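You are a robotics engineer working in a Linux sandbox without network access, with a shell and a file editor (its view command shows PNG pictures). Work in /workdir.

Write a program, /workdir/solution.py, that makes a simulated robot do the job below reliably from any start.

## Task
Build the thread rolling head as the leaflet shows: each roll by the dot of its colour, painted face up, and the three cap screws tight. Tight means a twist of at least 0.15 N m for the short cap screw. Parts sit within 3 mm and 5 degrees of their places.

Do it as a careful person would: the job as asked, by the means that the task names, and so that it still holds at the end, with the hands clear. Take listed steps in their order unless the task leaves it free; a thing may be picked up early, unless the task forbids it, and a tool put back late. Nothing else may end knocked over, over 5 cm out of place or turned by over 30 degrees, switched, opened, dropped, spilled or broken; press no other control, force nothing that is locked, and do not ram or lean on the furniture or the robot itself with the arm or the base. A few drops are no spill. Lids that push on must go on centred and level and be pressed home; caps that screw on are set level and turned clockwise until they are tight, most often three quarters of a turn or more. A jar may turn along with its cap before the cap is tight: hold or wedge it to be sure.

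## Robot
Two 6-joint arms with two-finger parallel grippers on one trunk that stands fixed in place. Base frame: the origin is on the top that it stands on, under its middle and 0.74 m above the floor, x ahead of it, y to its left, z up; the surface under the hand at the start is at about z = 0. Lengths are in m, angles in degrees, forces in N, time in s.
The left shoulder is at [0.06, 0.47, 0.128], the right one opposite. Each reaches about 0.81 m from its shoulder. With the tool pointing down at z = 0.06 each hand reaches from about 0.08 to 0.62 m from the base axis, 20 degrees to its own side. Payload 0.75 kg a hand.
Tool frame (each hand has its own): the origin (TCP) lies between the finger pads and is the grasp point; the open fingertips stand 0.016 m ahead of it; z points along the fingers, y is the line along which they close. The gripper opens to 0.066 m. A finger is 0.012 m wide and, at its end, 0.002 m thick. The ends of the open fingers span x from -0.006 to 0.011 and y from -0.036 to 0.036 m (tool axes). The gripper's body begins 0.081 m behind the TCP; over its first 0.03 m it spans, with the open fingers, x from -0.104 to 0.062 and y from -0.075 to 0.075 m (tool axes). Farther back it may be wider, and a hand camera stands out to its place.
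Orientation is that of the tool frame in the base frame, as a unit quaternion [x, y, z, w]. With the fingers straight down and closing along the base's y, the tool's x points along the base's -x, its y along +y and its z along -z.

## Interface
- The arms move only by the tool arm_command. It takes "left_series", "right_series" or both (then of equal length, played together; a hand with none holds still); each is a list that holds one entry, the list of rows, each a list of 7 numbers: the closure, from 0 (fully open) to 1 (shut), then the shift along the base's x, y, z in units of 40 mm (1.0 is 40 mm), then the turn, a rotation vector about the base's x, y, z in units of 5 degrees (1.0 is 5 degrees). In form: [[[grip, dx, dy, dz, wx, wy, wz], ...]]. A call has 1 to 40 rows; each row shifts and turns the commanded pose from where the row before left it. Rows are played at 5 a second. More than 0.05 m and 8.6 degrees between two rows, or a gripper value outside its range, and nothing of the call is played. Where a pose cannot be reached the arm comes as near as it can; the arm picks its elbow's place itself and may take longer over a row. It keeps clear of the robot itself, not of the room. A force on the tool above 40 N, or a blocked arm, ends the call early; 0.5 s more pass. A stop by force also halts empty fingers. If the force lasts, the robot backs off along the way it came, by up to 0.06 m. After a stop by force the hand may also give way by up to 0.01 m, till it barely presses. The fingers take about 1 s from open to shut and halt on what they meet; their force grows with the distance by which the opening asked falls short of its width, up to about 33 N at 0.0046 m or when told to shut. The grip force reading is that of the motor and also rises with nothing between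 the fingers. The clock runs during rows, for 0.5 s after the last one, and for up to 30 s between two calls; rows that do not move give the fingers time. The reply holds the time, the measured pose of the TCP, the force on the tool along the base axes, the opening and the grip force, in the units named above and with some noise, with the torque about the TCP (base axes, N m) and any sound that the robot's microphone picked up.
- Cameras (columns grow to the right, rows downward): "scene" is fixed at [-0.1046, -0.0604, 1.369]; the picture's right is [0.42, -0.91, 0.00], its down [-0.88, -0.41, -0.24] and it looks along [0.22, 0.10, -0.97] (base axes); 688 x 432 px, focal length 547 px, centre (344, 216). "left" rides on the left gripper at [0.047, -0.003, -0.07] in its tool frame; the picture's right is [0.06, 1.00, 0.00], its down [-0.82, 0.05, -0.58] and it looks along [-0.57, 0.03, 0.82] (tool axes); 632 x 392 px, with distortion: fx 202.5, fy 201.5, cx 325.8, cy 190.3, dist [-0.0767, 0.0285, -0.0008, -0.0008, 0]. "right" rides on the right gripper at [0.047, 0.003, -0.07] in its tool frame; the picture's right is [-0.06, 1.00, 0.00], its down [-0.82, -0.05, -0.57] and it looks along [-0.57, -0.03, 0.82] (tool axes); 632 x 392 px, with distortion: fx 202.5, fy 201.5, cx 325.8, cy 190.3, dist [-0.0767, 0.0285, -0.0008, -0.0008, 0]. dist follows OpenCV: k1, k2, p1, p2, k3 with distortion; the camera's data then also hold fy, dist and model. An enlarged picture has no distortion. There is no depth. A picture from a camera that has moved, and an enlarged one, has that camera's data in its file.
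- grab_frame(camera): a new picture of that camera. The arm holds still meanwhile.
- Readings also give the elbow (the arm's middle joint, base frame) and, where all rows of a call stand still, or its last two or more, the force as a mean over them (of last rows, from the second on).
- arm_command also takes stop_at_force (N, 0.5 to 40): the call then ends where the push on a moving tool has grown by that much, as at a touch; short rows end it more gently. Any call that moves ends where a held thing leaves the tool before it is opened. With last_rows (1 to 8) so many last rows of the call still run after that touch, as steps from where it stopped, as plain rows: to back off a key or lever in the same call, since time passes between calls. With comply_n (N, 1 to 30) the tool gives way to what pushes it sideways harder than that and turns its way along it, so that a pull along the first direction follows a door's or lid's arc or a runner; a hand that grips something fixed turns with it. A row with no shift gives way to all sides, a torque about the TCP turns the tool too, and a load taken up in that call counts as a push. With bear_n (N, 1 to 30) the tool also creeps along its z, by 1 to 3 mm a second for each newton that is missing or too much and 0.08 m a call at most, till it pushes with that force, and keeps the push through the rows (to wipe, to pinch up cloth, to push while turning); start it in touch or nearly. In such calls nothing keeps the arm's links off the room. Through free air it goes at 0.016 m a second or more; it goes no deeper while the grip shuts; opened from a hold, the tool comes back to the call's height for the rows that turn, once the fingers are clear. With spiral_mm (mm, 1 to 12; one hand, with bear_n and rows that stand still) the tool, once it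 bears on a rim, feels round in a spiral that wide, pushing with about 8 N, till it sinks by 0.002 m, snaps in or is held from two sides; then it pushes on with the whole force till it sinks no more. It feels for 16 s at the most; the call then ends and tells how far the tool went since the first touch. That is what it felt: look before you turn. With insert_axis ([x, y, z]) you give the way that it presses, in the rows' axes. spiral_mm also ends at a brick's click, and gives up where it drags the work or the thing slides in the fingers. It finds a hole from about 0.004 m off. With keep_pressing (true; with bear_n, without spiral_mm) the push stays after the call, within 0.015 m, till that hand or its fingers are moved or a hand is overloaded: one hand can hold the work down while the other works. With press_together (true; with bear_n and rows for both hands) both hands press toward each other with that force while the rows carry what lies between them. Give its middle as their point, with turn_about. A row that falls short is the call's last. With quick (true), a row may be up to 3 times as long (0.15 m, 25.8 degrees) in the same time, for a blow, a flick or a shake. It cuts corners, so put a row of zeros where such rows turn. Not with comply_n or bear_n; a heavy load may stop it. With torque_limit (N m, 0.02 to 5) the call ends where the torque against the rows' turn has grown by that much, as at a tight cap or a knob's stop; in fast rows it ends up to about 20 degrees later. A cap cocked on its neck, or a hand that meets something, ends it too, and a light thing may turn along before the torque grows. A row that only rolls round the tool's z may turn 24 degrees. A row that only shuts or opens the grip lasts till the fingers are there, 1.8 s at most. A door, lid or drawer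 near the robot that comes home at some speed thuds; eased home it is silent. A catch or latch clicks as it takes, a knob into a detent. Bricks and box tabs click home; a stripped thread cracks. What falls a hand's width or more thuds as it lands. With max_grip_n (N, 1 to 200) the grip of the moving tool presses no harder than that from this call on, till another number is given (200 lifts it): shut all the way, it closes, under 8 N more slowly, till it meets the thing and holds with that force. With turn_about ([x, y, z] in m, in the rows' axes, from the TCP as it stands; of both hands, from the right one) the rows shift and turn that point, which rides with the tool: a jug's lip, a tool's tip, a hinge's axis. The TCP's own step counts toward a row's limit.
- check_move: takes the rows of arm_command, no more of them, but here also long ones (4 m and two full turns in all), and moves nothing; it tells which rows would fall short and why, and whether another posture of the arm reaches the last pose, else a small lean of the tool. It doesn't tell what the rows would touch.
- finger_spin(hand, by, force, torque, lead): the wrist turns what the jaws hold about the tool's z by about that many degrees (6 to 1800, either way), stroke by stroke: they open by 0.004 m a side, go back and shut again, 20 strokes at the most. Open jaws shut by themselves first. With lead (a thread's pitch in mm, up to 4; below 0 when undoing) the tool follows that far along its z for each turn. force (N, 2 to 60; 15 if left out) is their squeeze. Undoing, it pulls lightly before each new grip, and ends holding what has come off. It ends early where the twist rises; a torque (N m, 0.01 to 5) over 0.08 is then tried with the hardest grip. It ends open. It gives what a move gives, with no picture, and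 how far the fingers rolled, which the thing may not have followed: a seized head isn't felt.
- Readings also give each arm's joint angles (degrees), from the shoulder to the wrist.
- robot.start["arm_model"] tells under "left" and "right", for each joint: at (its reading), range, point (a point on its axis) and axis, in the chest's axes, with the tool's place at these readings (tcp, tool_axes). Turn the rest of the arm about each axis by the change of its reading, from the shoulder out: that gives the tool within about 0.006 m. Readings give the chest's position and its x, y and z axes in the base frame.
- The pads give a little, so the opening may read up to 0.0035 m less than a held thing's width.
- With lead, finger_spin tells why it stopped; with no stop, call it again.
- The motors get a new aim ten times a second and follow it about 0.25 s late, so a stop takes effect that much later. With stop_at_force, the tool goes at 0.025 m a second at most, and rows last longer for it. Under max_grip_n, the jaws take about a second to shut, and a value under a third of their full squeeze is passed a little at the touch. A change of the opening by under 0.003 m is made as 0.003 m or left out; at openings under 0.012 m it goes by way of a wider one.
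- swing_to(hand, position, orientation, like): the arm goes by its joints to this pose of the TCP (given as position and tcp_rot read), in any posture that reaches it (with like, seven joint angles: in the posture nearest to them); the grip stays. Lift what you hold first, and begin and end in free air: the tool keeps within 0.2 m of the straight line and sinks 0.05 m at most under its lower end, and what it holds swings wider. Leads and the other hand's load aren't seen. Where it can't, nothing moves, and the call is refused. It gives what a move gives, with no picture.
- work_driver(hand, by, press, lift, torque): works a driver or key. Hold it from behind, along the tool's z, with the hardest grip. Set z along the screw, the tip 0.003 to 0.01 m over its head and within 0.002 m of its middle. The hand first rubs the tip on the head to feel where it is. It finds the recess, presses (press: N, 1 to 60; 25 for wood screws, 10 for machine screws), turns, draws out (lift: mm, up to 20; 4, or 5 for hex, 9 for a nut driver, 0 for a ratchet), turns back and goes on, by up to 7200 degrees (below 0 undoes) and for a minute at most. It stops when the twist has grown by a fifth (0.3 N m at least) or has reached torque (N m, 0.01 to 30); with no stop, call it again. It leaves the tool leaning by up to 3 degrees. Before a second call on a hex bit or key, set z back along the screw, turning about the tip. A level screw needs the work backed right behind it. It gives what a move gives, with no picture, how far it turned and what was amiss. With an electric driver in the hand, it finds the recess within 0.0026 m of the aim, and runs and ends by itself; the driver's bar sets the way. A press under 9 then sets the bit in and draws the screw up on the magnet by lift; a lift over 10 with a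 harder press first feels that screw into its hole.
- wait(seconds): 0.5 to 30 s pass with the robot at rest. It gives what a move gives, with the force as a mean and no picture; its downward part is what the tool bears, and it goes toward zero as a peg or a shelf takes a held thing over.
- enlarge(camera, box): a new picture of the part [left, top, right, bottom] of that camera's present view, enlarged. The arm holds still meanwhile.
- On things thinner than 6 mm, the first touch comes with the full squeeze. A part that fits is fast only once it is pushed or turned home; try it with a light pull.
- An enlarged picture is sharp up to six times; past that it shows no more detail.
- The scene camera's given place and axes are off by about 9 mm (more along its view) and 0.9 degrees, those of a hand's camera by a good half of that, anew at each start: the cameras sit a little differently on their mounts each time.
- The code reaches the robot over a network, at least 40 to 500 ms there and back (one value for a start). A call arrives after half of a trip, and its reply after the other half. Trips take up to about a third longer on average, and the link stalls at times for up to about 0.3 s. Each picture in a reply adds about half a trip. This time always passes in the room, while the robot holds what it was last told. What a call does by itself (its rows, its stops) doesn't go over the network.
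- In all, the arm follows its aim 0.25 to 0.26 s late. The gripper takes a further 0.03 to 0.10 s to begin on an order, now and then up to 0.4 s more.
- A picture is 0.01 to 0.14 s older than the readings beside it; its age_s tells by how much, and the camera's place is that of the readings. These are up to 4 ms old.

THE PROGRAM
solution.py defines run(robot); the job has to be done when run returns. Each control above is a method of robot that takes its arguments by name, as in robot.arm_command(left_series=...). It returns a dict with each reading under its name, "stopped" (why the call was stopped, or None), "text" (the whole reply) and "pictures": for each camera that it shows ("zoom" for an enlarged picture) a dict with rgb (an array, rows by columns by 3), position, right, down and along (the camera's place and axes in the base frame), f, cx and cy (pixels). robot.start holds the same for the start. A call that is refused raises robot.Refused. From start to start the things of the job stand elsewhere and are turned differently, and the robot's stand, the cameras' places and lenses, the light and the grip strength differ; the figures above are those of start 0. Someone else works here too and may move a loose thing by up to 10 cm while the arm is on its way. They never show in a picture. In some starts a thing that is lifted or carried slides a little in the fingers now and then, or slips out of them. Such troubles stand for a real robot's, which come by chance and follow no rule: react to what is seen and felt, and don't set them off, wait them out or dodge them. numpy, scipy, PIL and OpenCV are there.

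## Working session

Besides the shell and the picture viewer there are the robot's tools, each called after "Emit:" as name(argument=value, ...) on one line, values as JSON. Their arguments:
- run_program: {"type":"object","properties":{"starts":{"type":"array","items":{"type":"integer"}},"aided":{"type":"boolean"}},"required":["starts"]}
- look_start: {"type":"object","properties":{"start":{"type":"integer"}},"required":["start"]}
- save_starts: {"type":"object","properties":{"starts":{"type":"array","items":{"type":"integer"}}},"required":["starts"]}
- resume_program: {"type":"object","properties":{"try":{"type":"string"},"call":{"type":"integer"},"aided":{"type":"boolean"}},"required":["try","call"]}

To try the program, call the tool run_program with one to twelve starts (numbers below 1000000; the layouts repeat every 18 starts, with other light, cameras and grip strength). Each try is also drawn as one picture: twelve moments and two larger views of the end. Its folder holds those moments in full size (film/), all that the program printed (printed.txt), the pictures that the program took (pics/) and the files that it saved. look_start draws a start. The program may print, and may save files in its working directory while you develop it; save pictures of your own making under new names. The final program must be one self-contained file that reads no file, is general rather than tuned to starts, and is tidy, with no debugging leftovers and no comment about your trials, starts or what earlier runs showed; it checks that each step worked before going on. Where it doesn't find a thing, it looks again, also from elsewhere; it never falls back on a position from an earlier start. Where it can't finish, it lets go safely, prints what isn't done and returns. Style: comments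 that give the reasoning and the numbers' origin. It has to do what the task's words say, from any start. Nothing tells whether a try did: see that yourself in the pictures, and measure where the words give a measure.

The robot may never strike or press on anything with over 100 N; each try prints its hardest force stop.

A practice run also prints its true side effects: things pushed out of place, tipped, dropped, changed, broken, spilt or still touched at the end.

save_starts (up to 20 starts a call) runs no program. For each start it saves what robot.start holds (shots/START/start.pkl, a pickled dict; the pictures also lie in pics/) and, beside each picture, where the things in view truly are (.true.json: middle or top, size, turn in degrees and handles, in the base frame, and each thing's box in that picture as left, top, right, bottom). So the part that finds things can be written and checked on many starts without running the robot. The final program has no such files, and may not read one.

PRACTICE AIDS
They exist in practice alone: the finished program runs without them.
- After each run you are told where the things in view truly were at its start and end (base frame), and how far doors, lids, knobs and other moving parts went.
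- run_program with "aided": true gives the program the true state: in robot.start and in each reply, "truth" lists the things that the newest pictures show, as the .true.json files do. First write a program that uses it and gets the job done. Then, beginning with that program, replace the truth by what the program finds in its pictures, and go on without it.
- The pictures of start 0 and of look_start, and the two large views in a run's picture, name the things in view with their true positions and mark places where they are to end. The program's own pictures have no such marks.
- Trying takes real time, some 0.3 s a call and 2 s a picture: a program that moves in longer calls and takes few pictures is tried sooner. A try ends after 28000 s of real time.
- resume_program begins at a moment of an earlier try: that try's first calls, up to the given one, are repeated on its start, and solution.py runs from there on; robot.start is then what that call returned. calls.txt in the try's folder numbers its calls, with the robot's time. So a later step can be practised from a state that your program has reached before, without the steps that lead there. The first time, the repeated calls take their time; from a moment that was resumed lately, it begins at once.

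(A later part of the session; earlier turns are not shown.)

Emit:
run_program(starts=[72,73,74,75,76,77,78,79,80,81,82,83], aided=true)

```text
start 72: the program ran to its end; ended at 1160 s after 690 calls; force stops 0; side effects: none; picture: runs/028_start72/film.png
truly, at the start (base frame, m): rolling head body middle [0.316, 0.064, 0.035], turned -87.0 degrees; roll spindle middle [0.425, 0.147, 0.036], turned -51.0 degrees; bronze thrust ring middle [0.194, 0.411, 0.004], turned -166.0 degrees; red thread roll middle [0.209, -0.097, 0.013], turned 80.0 degrees; roll spindle middle [0.452, 0.113, 0.036], turned -51.0 degrees; bronze thrust ring middle [0.491, 0.362, 0.004], turned -26.0 degrees; yellow thread roll middle [0.102, -0.143, 0.013], turned 123.0 degrees; roll spindle middle [0.48, 0.078, 0.036], turned -51.0 degrees; bronze thrust ring middle [0.33, 0.168, 0.004], turned 162.0 degrees; blue thread roll middle [0.329, -0.054, 0.013], turned 168.0 degrees; front plate middle [0.349, 0.452, 0.011], turned -18.0 degrees; short cap screw middle [0.411, -0.061, 0.019], turned -71.0 degrees; short cap screw middle [0.426, -0.103, 0.019], turned -71.0 degrees; short cap screw middle [0.333, -0.179, 0.005], turned -47.0 degrees; yellow hex key middle [0.454, -0.187, 0.065], turned 19.0 degrees; spindle block middle [0.452, 0.113, 0.011], turned -51.0 degrees
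truly, at the end (base frame, m): rolling head body middle [0.316, 0.064, 0.035], turned -87.0 degrees; roll spindle middle [0.514, -0.107, 0.007], turned 22.0 degrees; bronze thrust ring middle [0.194, 0.411, 0.004], turned -166.0 degrees; red thread roll middle [0.209, -0.097, 0.013], turned 80.0 degrees; roll spindle middle [0.288, 0.062, 0.052], turned -73.0 degrees; bronze thrust ring middle [0.491, 0.362, 0.004], turned -26.0 degrees; yellow thread roll middle [0.102, -0.143, 0.013], turned 123.0 degrees; roll spindle middle [0.329, 0.089, 0.052], turned 23.0 degrees; bronze thrust ring middle [0.33, 0.168, 0.004], turned 162.0 degrees; blue thread roll middle [0.329, -0.054, 0.013], turned 168.0 degrees; front plate middle [0.349, 0.452, 0.011], turned -18.0 degrees; short cap screw middle [0.411, -0.061, 0.019], turned -71.0 degrees; short cap screw middle [0.425, -0.103, 0.019], turned -71.0 degrees; short cap screw middle [0.333, -0.179, 0.005], turned -47.0 degrees; yellow hex key middle [0.454, -0.187, 0.065], turned 19.0 degrees
Trouble: dropped
Trouble: dropped
Trouble: the fingers missed the spindle
Trouble: dropped
Trouble: the spindle is not where it was
Trouble: the spindle is not where it was
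Trouble: the spindle is not where it was
Not done: spindle 2 is not on; ring 1 is not on; ring 2 is not on; ring 3 is not on; red roll 1 is not on; blue roll 2 is not on; yellow roll 3 is not on; plate 1 is not on; screw 1 is not on; screw 2 is not on; screw 3 is not on; screw 1 is not tight; screw 2 is not tight; screw 3 is not tight

start 73: the program ran to its end; ended at 1487 s after 924 calls; force stops 0; side effects: none; picture: runs/028_start73/film.png
truly, at the start (base frame, m): rolling head body middle [0.201, 0.254, 0.035], turned -133.0 degrees; roll spindle middle [0.347, 0.21, 0.036], turned -94.0 degrees; bronze thrust ring middle [0.373, 0.063, 0.004], turned -23.0 degrees; red thread roll middle [0.136, -0.07, 0.013], turned -174.0 degrees; roll spindle middle [0.344, 0.166, 0.036], turned -94.0 degrees; bronze thrust ring middle [0.278, 0.059, 0.004], turned 90.0 degrees; yellow thread roll middle [0.387, -0.224, 0.013], turned 101.0 degrees; roll spindle middle [0.341, 0.122, 0.036], turned -94.0 degrees; bronze thrust ring middle [0.249, 0.141, 0.004], turned 20.0 degrees; blue thread roll middle [0.174, 0.02, 0.013], turned -128.0 degrees; front plate middle [0.275, 0.428, 0.011], turned 158.0 degrees; short cap screw middle [0.446, 0.04, 0.005], turned -40.0 degrees; short cap screw middle [0.364, -0.007, 0.005], turned 132.0 degrees; short cap screw middle [0.46, -0.143, 0.005], turned -12.0 degrees; yellow hex key middle [0.313, -0.203, 0.065], turned 4.0 degrees; screw block middle [0.308, -0.137, 0.028], turned -86.0 degrees
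truly, at the end (base frame, m): rolling head body middle [0.201, 0.254, 0.035], turned -133.0 degrees; roll spindle middle [0.228, 0.262, 0.052], turned -118.0 degrees; bronze thrust ring middle [0.181, 0.273, 0.038], turned -103.0 degrees; red thread roll middle [0.181, 0.272, 0.056], turned -161.0 degrees; roll spindle middle [0.195, 0.227, 0.052], turned -75.0 degrees; yellow thread roll middle [0.228, 0.262, 0.056], turned -56.0 degrees; roll spindle middle [0.181, 0.272, 0.052], turned -147.0 degrees; blue thread roll middle [0.195, 0.227, 0.056], turned -115.0 degrees; front plate middle [0.235, 0.213, 0.064], turned 165.0 degrees; short cap screw middle [0.446, 0.04, 0.005], turned -40.0 degrees; short cap screw middle [0.364, -0.007, 0.005], turned 132.0 degrees; short cap screw middle [0.46, -0.143, 0.005], turned -12.0 degrees; yellow hex key middle [0.313, -0.203, 0.065], turned 4.0 degrees; spindle block middle [0.344, 0.166, 0.011], turned -94.0 degrees; job card middle [0.61, -0.37, 0.0], turned -85.0 degrees; screw block middle [0.308, -0.137, 0.028], turned -86.0 degrees
Trouble: the right arm was stopped: stopped in row 7 (right hand): the held thing left the tool; the commanded pose is now the measured one
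Trouble: the right arm was stopped: stopped in row 9 (right hand): the held thing left the tool; the commanded pose is now the measured one
Trouble: dropped
Trouble: no plate is to be seen
Trouble: no plate is to be seen
Trouble: no plate is to be seen
Trouble: no plate is to be seen
Not done: plate 1 is not on; screw 1 is not on; screw 2 is not on; screw 3 is not on; screw 1 is not tight; screw 2 is not tight; screw 3 is not tight

start 74: the program ran to its end; ended at 1252 s after 837 calls; force stops 0; side effects: none; picture: runs/028_start74/film.png
truly, at the start (base frame, m): rolling head body middle [0.176, 0.084, 0.035], turned -132.0 degrees; roll spindle middle [0.317, 0.24, 0.036], turned -102.0 degrees; bronze thrust ring middle [0.255, 0.496, 0.004], turned -108.0 degrees; red thread roll middle [0.128, -0.227, 0.013], turned 156.0 degrees; roll spindle middle [0.308, 0.197, 0.036], turned -102.0 degrees; bronze thrust ring middle [0.386, 0.301, 0.004], turned -57.0 degrees; yellow thread roll middle [0.333, -0.299, 0.013], turned -156.0 degrees; roll spindle middle [0.299, 0.154, 0.036], turned -102.0 degrees; bronze thrust ring middle [0.141, 0.281, 0.004], turned 177.0 degrees; blue thread roll middle [0.135, -0.066, 0.013], turned -24.0 degrees; front plate middle [0.435, 0.403, 0.011], turned -31.0 degrees; short cap screw middle [0.174, -0.128, 0.005], turned 80.0 degrees; short cap screw middle [0.279, -0.097, 0.005], turned -92.0 degrees; short cap screw middle [0.319, -0.146, 0.005], turned -58.0 degrees; yellow hex key middle [0.373, -0.1, 0.065], turned 1.0 degrees; screw block middle [0.373, -0.034, 0.028], turned -89.0 degrees
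truly, at the end (base frame, m): rolling head body middle [0.211, 0.071, 0.035], turned -128.0 degrees; roll spindle middle [0.207, 0.043, 0.052], turned -69.0 degrees; bronze thrust ring middle [0.207, 0.043, 0.038], turned -131.0 degrees; red thread roll middle [0.19, 0.087, 0.056], turned 116.0 degrees; roll spindle middle [0.19, 0.087, 0.052], turned -146.0 degrees; bronze thrust ring middle [0.237, 0.081, 0.038], turned -95.0 degrees; yellow thread roll middle [0.236, 0.082, 0.056], turned -119.0 degrees; roll spindle middle [0.236, 0.082, 0.052], turned -113.0 degrees; bronze thrust ring middle [0.189, 0.088, 0.038], turned 138.0 degrees; blue thread roll middle [0.207, 0.043, 0.056], turned -78.0 degrees; front plate middle [0.164, 0.129, 0.035], turned 6.0 degrees; short cap screw middle [0.174, -0.128, 0.005], turned 80.0 degrees; short cap screw middle [0.279, -0.097, 0.005], turned -92.0 degrees; short cap screw middle [0.319, -0.146, 0.005], turned -58.0 degrees; spindle block middle [0.308, 0.197, 0.011], turned -102.0 degrees; yellow hex key middle [0.373, -0.1, 0.065], turned 1.0 degrees
Trouble: dropped
Trouble: no plate is to be seen
Trouble: no plate is to be seen
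Trouble: no plate is to be seen
Trouble: no plate is to be seen
Not done: plate 1 is not on; screw 1 is not on; screw 2 is not on; screw 3 is not on; screw 1 is not tight; screw 2 is not tight; screw 3 is not tight

start 75: the program ran to its end; ended at 1025 s after 696 calls; force stops 0; side effects: none; picture: runs/028_start75/film.png
truly, at the start (base frame, m): rolling head body middle [0.156, 0.161, 0.035], turned -110.0 degrees; roll spindle middle [0.417, 0.263, 0.036], turned -104.0 degrees; bronze thrust ring middle [0.19, 0.339, 0.004], turned -133.0 degrees; red thread roll middle [0.154, -0.175, 0.013], turned -14.0 degrees; roll spindle middle [0.407, 0.22, 0.036], turned -104.0 degrees; bronze thrust ring middle [0.184, 0.267, 0.004], turned 92.0 degrees; yellow thread roll middle [0.281, -0.141, 0.013], turned 140.0 degrees; roll spindle middle [0.396, 0.177, 0.036], turned -104.0 degrees; bronze thrust ring middle [0.288, 0.301, 0.004], turned -170.0 degrees; blue thread roll middle [0.157, 0.053, 0.013], turned -81.0 degrees; front plate middle [0.534, 0.382, 0.011], turned -150.0 degrees; short cap screw middle [0.359, 0.101, 0.005], turned -62.0 degrees; short cap screw middle [0.41, -0.177, 0.005], turned 176.0 degrees; yellow hex key middle [0.435, -0.118, 0.065], turned -1.0 degrees; spindle block middle [0.407, 0.22, 0.011], turned -104.0 degrees; screw block middle [0.436, -0.052, 0.028], turned -91.0 degrees
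truly, at the end (base frame, m): rolling head body middle [0.185, 0.168, 0.035], turned -109.0 degrees; roll spindle middle [0.206, 0.187, 0.052], turned -139.0 degrees; bronze thrust ring middle [0.19, 0.339, 0.004], turned -133.0 degrees; red thread roll middle [0.154, -0.175, 0.013], turned -14.0 degrees; roll spindle middle [0.222, 0.199, 0.041], turned -104.0 degrees; bronze thrust ring middle [0.184, 0.267, 0.004], turned 92.0 degrees; yellow thread roll middle [0.281, -0.141, 0.013], turned 140.0 degrees; roll spindle middle [0.127, 0.202, 0.007], turned -48.0 degrees; bronze thrust ring middle [0.288, 0.301, 0.004], turned -170.0 degrees; blue thread roll middle [0.157, 0.053, 0.013], turned -81.0 degrees; front plate middle [0.534, 0.382, 0.011], turned -150.0 degrees; short cap screw middle [0.359, 0.101, 0.005], turned -62.0 degrees; short cap screw middle [0.436, -0.03, 0.019], turned -91.0 degrees; short cap screw middle [0.41, -0.177, 0.005], turned 176.0 degrees; spindle block middle [0.407, 0.22, 0.011], turned -104.0 degrees; yellow hex key middle [0.435, -0.118, 0.065], turned -1.0 degrees
Trouble: dropped
Trouble: dropped
Trouble: the spindle cannot be brought to the head
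Trouble: the spindle cannot be brought to the head
Trouble: the spindle cannot be brought to the head
Trouble: the spindle cannot be brought to the head
Not done: spindle 1 is not on; spindle 2 is not on; ring 1 is not on; ring 2 is not on; ring 3 is not on; red roll 1 is not on; blue roll 2 is not on; yellow roll 3 is not on; plate 1 is not on; screw 1 is not on; screw 2 is not on; screw 3 is not on; screw 1 is not tight; screw 2 is not tight; screw 3 is not tight

start 76: the program ran to its end; ended at 1348 s after 880 calls; force stops 0; side effects: none; picture: runs/028_start76/film.png
truly, at the start (base frame, m): rolling head body middle [0.22, 0.111, 0.035], turned 35.0 degrees; roll spindle middle [0.476, 0.175, 0.036], turned -102.0 degrees; bronze thrust ring middle [0.31, 0.226, 0.004], turned 118.0 degrees; red thread roll middle [0.25, -0.118, 0.013], turned -105.0 degrees; roll spindle middle [0.466, 0.132, 0.036], turned -102.0 degrees; bronze thrust ring middle [0.1, 0.145, 0.004], turned -99.0 degrees; roll spindle middle [0.457, 0.089, 0.036], turned -102.0 degrees; bronze thrust ring middle [0.23, 0.233, 0.004], turned -97.0 degrees; blue thread roll middle [0.173, -0.046, 0.013], turned 168.0 degrees; front plate middle [0.389, 0.364, 0.011], turned -159.0 degrees; short cap screw middle [0.227, -0.017, 0.005], turned 122.0 degrees; short cap screw middle [0.467, -0.073, 0.005], turned 46.0 degrees; short cap screw middle [0.479, -0.135, 0.005], turned -14.0 degrees; yellow hex key middle [0.365, -0.212, 0.065], turned -3.0 degrees; screw block middle [0.368, -0.146, 0.028], turned -93.0 degrees; spindle block middle [0.466, 0.132, 0.011], turned -102.0 degrees
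truly, at the end (base frame, m): rolling head body middle [0.22, 0.111, 0.035], turned 35.0 degrees; roll spindle middle [0.221, 0.077, 0.041], turned 65.0 degrees; bronze thrust ring middle [0.31, 0.226, 0.004], turned 118.0 degrees; red thread roll middle [0.25, -0.118, 0.013], turned -105.0 degrees; roll spindle middle [0.192, 0.108, 0.052], turned -147.0 degrees; bronze thrust ring middle [0.1, 0.145, 0.004], turned -99.0 degrees; yellow thread roll middle [0.191, -0.268, 0.013], turned -162.0 degrees; roll spindle middle [0.236, 0.088, 0.052], turned 151.0 degrees; bronze thrust ring middle [0.23, 0.233, 0.004], turned -97.0 degrees; front plate middle [0.389, 0.364, 0.011], turned -159.0 degrees; short cap screw middle [0.227, -0.017, 0.005], turned 122.0 degrees; short cap screw middle [0.479, -0.135, 0.005], turned -14.0 degrees; yellow hex key middle [0.365, -0.212, 0.065], turned -3.0 degrees; screw block middle [0.368, -0.146, 0.028], turned -93.0 degrees
Trouble: dropped
Trouble: dropped
Trouble: the spindle is not where it was
Trouble: no spindle is to be seen
Trouble: no spindle is to be seen
Trouble: no spindle is to be seen
Trouble: no spindle is to be seen
Not done: spindle 2 is not on; ring 1 is not on; ring 2 is not on; ring 3 is not on; red roll 1 is not on; blue roll 2 is not on; yellow roll 3 is not on; plate 1 is not on; screw 1 is not on; screw 2 is not on; screw 3 is not on; screw 1 is not tight; screw 2 is not tight; screw 3 is not tight

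start 77: the program ran to its end; ended at 1430 s after 762 calls; force stops 0; side effects: none; picture: runs/028_start77/film.png
truly, at the start (base frame, m): rolling head body middle [0.161, 0.07, 0.035], turned 108.0 degrees; roll spindle middle [0.316, 0.196, 0.036], turned -94.0 degrees; bronze thrust ring middle [0.191, 0.366, 0.004], turned 0.0 degrees; red thread roll middle [0.203, -0.224, 0.013], turned -138.0 degrees; roll spindle middle [0.313, 0.152, 0.036], turned -94.0 degrees; bronze thrust ring middle [0.128, 0.179, 0.004], turned 148.0 degrees; yellow thread roll middle [0.16, -0.345, 0.013], turned 2.0 degrees; roll spindle middle [0.309, 0.108, 0.036], turned -94.0 degrees; bronze thrust ring middle [0.38, -0.057, 0.004], turned -176.0 degrees; blue thread roll middle [0.282, 0.006, 0.013], turned -125.0 degrees; front plate middle [0.356, 0.382, 0.011], turned -117.0 degrees; short cap screw middle [0.263, -0.059, 0.005], turned 49.0 degrees; short cap screw middle [0.362, -0.009, 0.005], turned -36.0 degrees; short cap screw middle [0.378, -0.151, 0.005], turned 114.0 degrees; yellow hex key middle [0.32, -0.246, 0.065], turned 0.0 degrees; spindle block middle [0.313, 0.152, 0.011], turned -94.0 degrees
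truly, at the end (base frame, m): rolling head body middle [0.197, 0.091, 0.035], turned 107.0 degrees; roll spindle middle [0.182, 0.107, 0.041], turned 33.0 degrees; bronze thrust ring middle [0.191, 0.366, 0.004], turned 0.0 degrees; red thread roll middle [0.203, -0.224, 0.013], turned -138.0 degrees; roll spindle middle [0.191, 0.064, 0.052], turned 109.0 degrees; bronze thrust ring middle [0.128, 0.179, 0.004], turned 148.0 degrees; yellow thread roll middle [0.16, -0.345, 0.013], turned 2.0 degrees; roll spindle middle [0.225, 0.099, 0.052], turned -118.0 degrees; bronze thrust ring middle [0.38, -0.057, 0.004], turned -176.0 degrees; blue thread roll middle [0.282, 0.006, 0.013], turned -125.0 degrees; front plate middle [0.356, 0.382, 0.011], turned -117.0 degrees; short cap screw middle [0.263, -0.059, 0.005], turned 49.0 degrees; short cap screw middle [0.362, -0.009, 0.005], turned -36.0 degrees; short cap screw middle [0.378, -0.151, 0.005], turned 114.0 degrees; yellow hex key middle [0.32, -0.246, 0.065], turned 0.0 degrees; screw block middle [0.32, -0.18, 0.028], turned -90.0 degrees
Trouble: dropped
Trouble: dropped
Trouble: dropped
Trouble: the spindle is not where it was
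Trouble: the spindle is not where it was
Trouble: the spindle is not where it was
Trouble: the spindle is not where it was
Not done: spindle 2 is not on; ring 1 is not on; ring 2 is not on; ring 3 is not on; red roll 1 is not on; blue roll 2 is not on; yellow roll 3 is not on; plate 1 is not on; screw 1 is not on; screw 2 is not on; screw 3 is not on; screw 1 is not tight; screw 2 is not tight; screw 3 is not tight

start 78: the program ran to its end; ended at 622 s after 403 calls; force stops 0; side effects: none; picture: runs/028_start78/film.png
truly, at the start (base frame, m): rolling head body middle [0.292, 0.064, 0.035], turned -99.0 degrees; roll spindle middle [0.313, 0.288, 0.036], turned -73.0 degrees; bronze thrust ring middle [0.458, 0.205, 0.004], turned 76.0 degrees; red thread roll middle [0.177, 0.017, 0.013], turned -100.0 degrees; roll spindle middle [0.326, 0.246, 0.036], turned -73.0 degrees; bronze thrust ring middle [0.155, 0.181, 0.004], turned -17.0 degrees; yellow thread roll middle [0.286, -0.134, 0.013], turned 1.0 degrees; roll spindle middle [0.338, 0.204, 0.036], turned -73.0 degrees; bronze thrust ring middle [0.215, 0.334, 0.004], turned -51.0 degrees; blue thread roll middle [0.264, -0.061, 0.013], turned -19.0 degrees; front plate middle [0.467, 0.382, 0.011], turned -70.0 degrees; short cap screw middle [0.427, -0.014, 0.005], turned -1.0 degrees; short cap screw middle [0.37, -0.108, 0.019], turned -90.0 degrees; short cap screw middle [0.535, -0.08, 0.005], turned -107.0 degrees; yellow hex key middle [0.37, -0.196, 0.065], turned 0.0 degrees; screw block middle [0.37, -0.13, 0.028], turned -90.0 degrees
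truly, at the end (base frame, m): rolling head body middle [0.292, 0.064, 0.035], turned -99.0 degrees; roll spindle middle [0.356, 0.034, 0.031], turned -57.0 degrees; bronze thrust ring middle [0.458, 0.205, 0.004], turned 76.0 degrees; red thread roll middle [0.177, 0.017, 0.013], turned -100.0 degrees; roll spindle middle [0.302, 0.038, 0.052], turned 142.0 degrees; bronze thrust ring middle [0.155, 0.181, 0.004], turned -17.0 degrees; yellow thread roll middle [0.286, -0.134, 0.013], turned 1.0 degrees; roll spindle middle [0.309, 0.086, 0.052], turned -40.0 degrees; bronze thrust ring middle [0.215, 0.334, 0.004], turned -51.0 degrees; blue thread roll middle [0.264, -0.061, 0.013], turned -19.0 degrees; front plate middle [0.467, 0.382, 0.011], turned -70.0 degrees; short cap screw middle [0.427, -0.014, 0.005], turned -1.0 degrees; short cap screw middle [0.37, -0.108, 0.019], turned -90.0 degrees; short cap screw middle [0.535, -0.08, 0.005], turned -107.0 degrees; yellow hex key middle [0.37, -0.196, 0.065], turned 0.0 degrees; spindle block middle [0.326, 0.246, 0.011], turned -73.0 degrees
Trouble: dropped
Trouble: the spindle is not where it was
Trouble: dropped
Trouble: the spindle is not where it was
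Trouble: the spindle is not where it was
Trouble: the spindle is not where it was
Trouble: the spindle is not where it was
Trouble: the spindle is not where it was
Not done: spindle 1 is not on; ring 1 is not on; ring 2 is not on; ring 3 is not on; red roll 1 is not on; blue roll 2 is not on; yellow roll 3 is not on; plate 1 is not on; screw 1 is not on; screw 2 is not on; screw 3 is not on; screw 1 is not tight; screw 2 is not tight; screw 3 is not tight

start 79: the program ran to its end; ended at 531 s after 367 calls; force stops 0; side effects: none; picture: runs/028_start79/film.png
truly, at the start (base frame, m): rolling head body middle [0.139, 0.272, 0.035], turned 140.0 degrees; roll spindle middle [0.384, 0.114, 0.036], turned -83.0 degrees; bronze thrust ring middle [0.201, 0.134, 0.004], turned 175.0 degrees; red thread roll middle [0.115, -0.202, 0.013], turned -95.0 degrees; roll spindle middle [0.389, 0.07, 0.036], turned -83.0 degrees; bronze thrust ring middle [0.244, 0.064, 0.004], turned -152.0 degrees; yellow thread roll middle [0.144, -0.262, 0.013], turned 93.0 degrees; roll spindle middle [0.395, 0.026, 0.036], turned -83.0 degrees; bronze thrust ring middle [0.243, -0.012, 0.004], turned -11.0 degrees; blue thread roll middle [0.247, -0.127, 0.013], turned -80.0 degrees; front plate middle [0.333, 0.275, 0.011], turned -44.0 degrees; short cap screw middle [0.197, -0.121, 0.005], turned -39.0 degrees; short cap screw middle [0.383, -0.189, 0.005], turned 1.0 degrees; short cap screw middle [0.247, -0.248, 0.005], turned 29.0 degrees; yellow hex key middle [0.32, -0.246, 0.065], turned 0.0 degrees; spindle block middle [0.389, 0.07, 0.011], turned -83.0 degrees
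truly, at the end (base frame, m): rolling head body middle [0.139, 0.272, 0.035], turned 140.0 degrees; roll spindle middle [0.157, 0.293, 0.052], turned 10.0 degrees; bronze thrust ring middle [0.201, 0.134, 0.004], turned 175.0 degrees; red thread roll middle [0.115, -0.202, 0.013], turned -95.0 degrees; roll spindle middle [0.149, 0.245, 0.052], turned 21.0 degrees; bronze thrust ring middle [0.244, 0.064, 0.004], turned -152.0 degrees; yellow thread roll middle [0.144, -0.262, 0.013], turned 93.0 degrees; roll spindle middle [0.118, 0.34, 0.007], turned -84.0 degrees; bronze thrust ring middle [0.243, -0.012, 0.004], turned -11.0 degrees; blue thread roll middle [0.247, -0.127, 0.013], turned -80.0 degrees; front plate middle [0.333, 0.275, 0.011], turned -44.0 degrees; short cap screw middle [0.197, -0.121, 0.005], turned -39.0 degrees; short cap screw middle [0.383, -0.189, 0.005], turned 1.0 degrees; short cap screw middle [0.247, -0.248, 0.005], turned 29.0 degrees; yellow hex key middle [0.32, -0.246, 0.065], turned 0.0 degrees; screw block middle [0.32, -0.18, 0.028], turned -90.0 degrees
Trouble: dropped
Trouble: dropped
Trouble: the left arm was stopped: out of reach
Trouble: the spindle cannot be brought to the head
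Trouble: the spindle cannot be brought to the head
Trouble: the spindle cannot be brought to the head
Trouble: the spindle cannot be brought to the head
Not done: spindle 2 is not on; ring 1 is not on; ring 2 is not on; ring 3 is not on; red roll 1 is not on; blue roll 2 is not on; yellow roll 3 is not on; plate 1 is not on; screw 1 is not on; screw 2 is not on; screw 3 is not on; screw 1 is not tight; screw 2 is not tight; screw 3 is not tight

start 80: the program ran to its end; ended at 1331 s after 673 calls; force stops 0; side effects: none; picture: runs/028_start80/film.png
truly, at the start (base frame, m): rolling head body middle [0.375, 0.054, 0.035], turned 117.0 degrees; roll spindle middle [0.282, 0.311, 0.036], turned -74.0 degrees; bronze thrust ring middle [0.17, 0.026, 0.004], turned -39.0 degrees; red thread roll middle [0.142, -0.052, 0.013], turned 137.0 degrees; roll spindle middle [0.294, 0.268, 0.036], turned -74.0 degrees; bronze thrust ring middle [0.367, 0.278, 0.004], turned 151.0 degrees; yellow thread roll middle [0.278, -0.246, 0.013], turned 97.0 degrees; roll spindle middle [0.306, 0.226, 0.036], turned -74.0 degrees; bronze thrust ring middle [0.429, 0.236, 0.004], turned 63.0 degrees; blue thread roll middle [0.239, 0.0, 0.013], turned -63.0 degrees; front plate middle [0.446, 0.388, 0.011], turned -162.0 degrees; short cap screw middle [0.244, -0.078, 0.005], turned -128.0 degrees; short cap screw middle [0.462, -0.103, 0.005], turned 150.0 degrees; short cap screw middle [0.293, -0.155, 0.005], turned 155.0 degrees; yellow hex key middle [0.37, -0.196, 0.065], turned 0.0 degrees; leaflet middle [0.603, 0.058, 0.133], turned -91.0 degrees
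truly, at the end (base frame, m): rolling head body middle [0.372, 0.076, 0.035], turned 116.0 degrees; roll spindle middle [0.397, 0.089, 0.052], turned -108.0 degrees; bronze thrust ring middle [0.37, 0.048, 0.038], turned 17.0 degrees; red thread roll middle [0.397, 0.089, 0.056], turned -109.0 degrees; roll spindle middle [0.349, 0.092, 0.052], turned -138.0 degrees; bronze thrust ring middle [0.349, 0.092, 0.038], turned 87.0 degrees; yellow thread roll middle [0.371, 0.048, 0.056], turned -162.0 degrees; roll spindle middle [0.37, 0.048, 0.052], turned -64.0 degrees; bronze thrust ring middle [0.397, 0.089, 0.038], turned -1.0 degrees; blue thread roll middle [0.349, 0.092, 0.056], turned 39.0 degrees; front plate middle [0.379, 0.071, 0.08], turned -123.0 degrees; short cap screw middle [0.5, 0.207, 0.014], turned 102.0 degrees; short cap screw middle [0.332, 0.056, 0.079], turned -142.0 degrees; short cap screw middle [0.41, 0.051, 0.079], turned -76.0 degrees; spindle block middle [0.294, 0.268, 0.011], turned -74.0 degrees; yellow hex key middle [0.37, -0.196, 0.065], turned 0.0 degrees
Trouble: the right arm was stopped: stopped in row 8 (right hand): the held thing left the tool; the commanded pose is now the measured one
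Trouble: dropped
Trouble: dropped
Trouble: dropped
Trouble: the screw cannot be brought to the head
Trouble: the screw cannot be brought to the head
Trouble: the screw cannot be brought to the head
Trouble: the screw cannot be brought to the head
Trouble: the screw cannot be brought to the head
Not done: screw 3 is not on; screw 1 is not tight; screw 2 is not tight; screw 3 is not tight

start 81: the simulator could not run this start; take another

start 82: the simulator could not run this start; take another

start 83: the program ran to its end; ended at 716 s after 468 calls; force stops 0; side effects: none; picture: runs/028_start83/film.png
truly, at the start (base frame, m): rolling head body middle [0.152, 0.111, 0.035], turned -46.0 degrees; roll spindle middle [0.318, 0.212, 0.036], turned -104.0 degrees; bronze thrust ring middle [0.428, 0.149, 0.004], turned 122.0 degrees; red thread roll middle [0.201, -0.193, 0.013], turned 98.0 degrees; roll spindle middle [0.308, 0.169, 0.036], turned -104.0 degrees; bronze thrust ring middle [0.425, 0.212, 0.004], turned -22.0 degrees; yellow thread roll middle [0.259, -0.1, 0.013], turned -81.0 degrees; roll spindle middle [0.297, 0.126, 0.036], turned -104.0 degrees; bronze thrust ring middle [0.409, 0.077, 0.004], turned 125.0 degrees; blue thread roll middle [0.174, -0.06, 0.013], turned 3.0 degrees; front plate middle [0.259, 0.38, 0.011], turned -130.0 degrees; short cap screw middle [0.312, -0.021, 0.005], turned -29.0 degrees; short cap screw middle [0.448, -0.06, 0.005], turned -29.0 degrees; short cap screw middle [0.204, -0.117, 0.005], turned 37.0 degrees; yellow hex key middle [0.37, -0.196, 0.065], turned 0.0 degrees; spindle block middle [0.308, 0.169, 0.011], turned -104.0 degrees
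truly, at the end (base frame, m): rolling head body middle [0.18, 0.115, 0.035], turned -42.0 degrees; roll spindle middle [0.161, 0.094, 0.052], turned -101.0 degrees; bronze thrust ring middle [0.172, 0.141, 0.038], turned 155.0 degrees; roll spindle middle [0.172, 0.142, 0.052], turned 169.0 degrees; bronze thrust ring middle [0.161, 0.094, 0.038], turned -50.0 degrees; yellow thread roll middle [0.172, 0.141, 0.056], turned -77.0 degrees; roll spindle middle [0.207, 0.109, 0.052], turned -147.0 degrees; bronze thrust ring middle [0.207, 0.108, 0.038], turned 69.0 degrees; front plate middle [0.183, 0.107, 0.08], turned -161.0 degrees; short cap screw middle [0.312, -0.021, 0.005], turned -29.0 degrees; short cap screw middle [0.283, -0.063, 0.005], turned 64.0 degrees; short cap screw middle [0.204, -0.117, 0.005], turned 37.0 degrees; yellow hex key middle [0.37, -0.196, 0.065], turned 0.0 degrees; spindle block middle [0.308, 0.169, 0.011], turned -104.0 degrees
Trouble: dropped
Trouble: the screw is not where it was
Trouble: the screw is not where it was
Trouble: the screw is not where it was
Trouble: the screw is not in the fingers as it was taken
Not done: screw 1 is not on; screw 2 is not on; screw 3 is not on; screw 1 is not tight; screw 2 is not tight; screw 3 is not tight
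```

```bash
cd /workdir; cat > dr.sh <<'E'
for r in "$@"; do echo ${r:9}; grep -E "DROP|TROUBLE [^d]|\] (fallen|perched|push|hand over) " $r/say.txt | sed -E 's/ [0-9]+s\]/]/; s/TROUBLE the/T/; s/ +/ /g' | cut -c1-150 | awk '{k=$2" "$3" "$4" "$5; if(k!=p && k!=q)print; q=p; p=k}' | head -${N:-11}; done
E
bash dr.sh runs/028_start7[2-9] runs/028_start8[03]
```

```text
start72
[71] DROP spindle rim [245.9 94.4 100.3] [([0.237, 0.084, 0.007], 90)]
[108] fallen spindle 6 [232.2 79. 7. ] [0.8 0.5 0. ] 1.0
[146] DROP spindle head [302.8 26.1 139.9] [([0.237, 0.084, 0.007], 90), ([0.288, 0.062, 0.052], 0), ([0.299, 0.043, 0.065], 0)]
[182] fallen spindle 6 [232.5 79.2 7. ] [0.8 0.6 0. ] 1.0
[186] perched spindle [293.2 38.7 64.7] [0. 0. 1.]
[212] hand over spindle left 27.83 [232.5 79.2 7. ] [178.4 1.6 7. ] [ 0.7 -0.7 0. ]
[239] T fingers missed the spindle
[279] fallen spindle 4 [162.4 57.8 7. ] [ 0.5 -0.8 0. ] 1.0
[292] DROP spindle block [ 425.3 -111.3 126.2] [([0.514, -0.107, 0.007], 90)]
[420] fallen spindle 2 [ 159.2 -553.6 7. ] [1. 0.2 0. ] 1.0
[422] T spindle is not where it was
start73
[245] hand over yellow roll right 6.05 [ 380.9 -230.5 14.1] [300. 40. -0.] [0. 0. 1.]
[254] T right arm was stopped: stopped in row 7 (right hand): the held thing left the tool; the commanded pose is now the measured one
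[375] DROP plate head [227.9 226. 129.7] [([0.236, 0.212, 0.064], 50)]
[511] TROUBLE no plate is to be seen
start74
[297] DROP plate rim [161.9 95.8 130.1] [([0.164, 0.129, 0.035], 60)]
[430] TROUBLE no plate is to be seen
start75
[83] DROP spindle rim [139.1 208.2 111.4] [([0.127, 0.202, 0.007], 90)]
[120] fallen spindle 2 [116.5 197.8 7. ] [0.7 0.7 0. ] 1.0
[154] DROP spindle head [206.3 195.5 137. ] [([0.206, 0.187, 0.052], 0), ([0.222, 0.199, 0.041], 90), ([0.127, 0.202, 0.007], 90)]
[289] T spindle cannot be brought to the head
[326] fallen spindle 2 [116.9 198.1 7. ] [0.7 0.7 0. ] 1.0
[460] fallen spindle 2 [116.8 197.9 7. ] [0.7 0.7 0. ] 1.0
[594] fallen spindle 2 [116.6 197.8 7. ] [0.7 0.7 0. ] 1.0
start76
[71] DROP spindle head [198.3 96.7 138.2] [([0.225, 0.09, 0.041], 90)]
[246] DROP spindle block [468.2 123.5 94.4] [([0.486, 0.125, 0.053], 0)]
[283] fallen spindle 3 [490.9 108.3 30.5] [0. 0. 1.] 0.73
[295] perched spindle [477.7 118. 53.5] [0. 0. 1.]
[331] T spindle is not where it was
[467] TROUBLE no spindle is to be seen
start77
[100] DROP spindle head [190.2 60.5 127.6] []
[136] fallen spindle 3 [181.3 -60. 7. ] [0.4 0.9 0. ] 1.0
[170] DROP spindle rim [245. 158.7 95. ] [([0.242, 0.174, 0.007], 90), ([0.225, 0.099, 0.052], 0)]
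[207] fallen spindle 7 [243.6 171.3 7. ] [0.3 0.9 0. ] 1.0
[209] fallen spindle 1 [178.6 -60.4 7. ] [0.4 0.9 0. ] 1.0
[209] hand over spindle left 12.84 [243.6 171.3 7. ] [400. 40. -0.] [0. 0. 1.]
[278] DROP spindle head [184.4 99.7 115.6] [([0.182, 0.107, 0.041], 90), ([0.191, 0.064, 0.052], 0), ([0.225, 0.099, 0.052], 0)]
[410] fallen spindle 1 [ 534.7 -457.6 7. ] [ 0.2 -1. 0. ] 1.0
[410] hand over spindle right 12.17 [ 534.7 -457.6 7. ] [400. 40. -0.] [0. 0. 1.]
[412] T spindle is not where it was
[545] fallen spindle 1 [ 535.1 -455.4 7. ] [ 0.2 -1. 0. ] 1.0
start78
[71] DROP spindle rim [373.6 42.4 112.1] [([0.356, 0.034, 0.031], 0)]
[104] T spindle is not where it was
[169] DROP spindle head [286.2 106.6 128.8] [([0.309, 0.086, 0.052], 0)]
[205] fallen spindle 4 [189.3 104.4 7. ] [0.5 0.9 0. ] 1.0
[207] fallen spindle 1 [349.3 0.6 7. ] [0.1 1. 0. ] 1.0
[234] hand over spindle left 25.62 [349.3 0.6 7. ] [398.4 98.4 7. ] [0.7 0.7 0. ]
[236] T spindle is not where it was
[275] fallen spindle 1 [349.3 1.4 7. ] [0.1 1. 0. ] 1.0
[275] hand over spindle right 26.16 [349.3 1.4 7. ] [ 200. -210.5 7. ] [0. 1. 0.]
[278] T spindle is not where it was
[353] fallen spindle 1 [404.1 30.4 7. ] [ 1. -0.2 0. ] 1.0
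start79
[71] DROP spindle rim [158.2 212.1 100. ] [([0.211, 0.203, 0.007], 90)]
[108] fallen spindle 6 [210.5 202.6 7. ] [0.6 0.8 0. ] 1.0
[143] DROP spindle rim [160.2 361.4 106.2] [([0.143, 0.341, 0.007], 90)]
[180] fallen spindle 8 [210. 203.1 7. ] [0.6 0.8 0. ] 1.0
[186] fallen spindle 1 [143.4 339.5 7. ] [1. 0.2 0. ] 1.0
[208] push spindle left 10.26 [143.4 339.5 7. ] [-45. 0. 0.] [-0.4 -0.4 -0.9]
[216] T left arm was stopped: out of reach
[254] fallen spindle 2 [118.6 339.8 7. ] [1. 0.1 0. ] 1.0
[254] T spindle cannot be brought to the head
[290] fallen spindle 2 [118.2 340. 7. ] [1. 0.1 0. ] 1.0
[326] fallen spindle 2 [118.8 340.2 7. ] [1. 0.1 0. ] 1.0
start80
[266] T right arm was stopped: stopped in row 8 (right hand): the held thing left the tool; the commanded pose is now the measured one
[334] DROP plate head [366.2 104.4 130.2] [([0.374, 0.099, 0.085], 10)]
[399] DROP screw head [425.2 104.4 121.1] []
[429] hand over screw right 17.81 [ 292.6 -155.6 6.1] [ 246.2 -100. 4. ] [1. 0. 0.2]
[494] DROP screw block [378.8 -78.2 79.8] [([0.327, -0.085, 0.005], 81)]
[548] T screw cannot be brought to the head
start83
[319] DROP screw block [373. -63.7 56.1] [([0.312, -0.021, 0.005], 81), ([0.378, -0.069, 0.026], 86)]
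[351] T screw is not where it was
```

```bash
cd /workdir; ls; wc -l src/*.py; cat build.sh
```

```text
__pycache__
a1.py
a10.py
a11.py
a12.py
a13.py
a14.py
a15.py
a16.py
a17.py
a18.py
a19.py
a2.py
a3.py
a4.py
a5.py
a6.py
a7.py
a8.py
a9.py
bm.py
bm2.py
build.sh
dev.py
dr.sh
e1.py
e2.py
e3.py
ev.py
fs.py
hs.py
kk.py
lib.py
ln.py
ln2.py
m_cal.py
m_chk.py
m_col.py
m_drop.py
m_job.py
m_mot.py
m_ramp.py
m_res.py
m_sur.py
m_tq.py
meas.py
mo.py
mo2.py
mo3.py
mo4.py
mo5.py
mo6.py
mo7.py
mont.py
off.py
off2.py
pics
pl.py
pv.py
replay.py
rs.py
runs
shots
sl.py
solution.py
src
src_017
src_023
src_026
src_027
start0
sub.py
t1.py
t2.py
t3.py
t4.py
t5.py
t6.py
tp.py
tw.py
tw2.py
v
vis0.py
viz.py
   170 src/p0_head.py
   337 src/p1_arm.py
   313 src/p2_vision.py
   182 src/p3_shapes.py
   195 src/p4_find.py
   151 src/p5_bench.py
   180 src/p6_plan.py
   168 src/p7_look.py
   260 src/p8_handle.py
   102 src/p8r_recover.py
    94 src/p8t_turn.py
   214 src/p9_job.py
  2366 total
#!/bin/bash
# build.sh MAIN  -> dev solution.py ; lib.py always holds the parts without main
cat src/p*.py > lib.py
{ cat lib.py; cat $1; cat <<'E'


_run = run
def run(robot):
    import sys; sys.path.insert(0, '/workdir')
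    from dev import Log
    robot = Log(robot)
    try: _run(robot)
    finally: robot.save()
E
} > solution.py; python3 -c "import solution"
```

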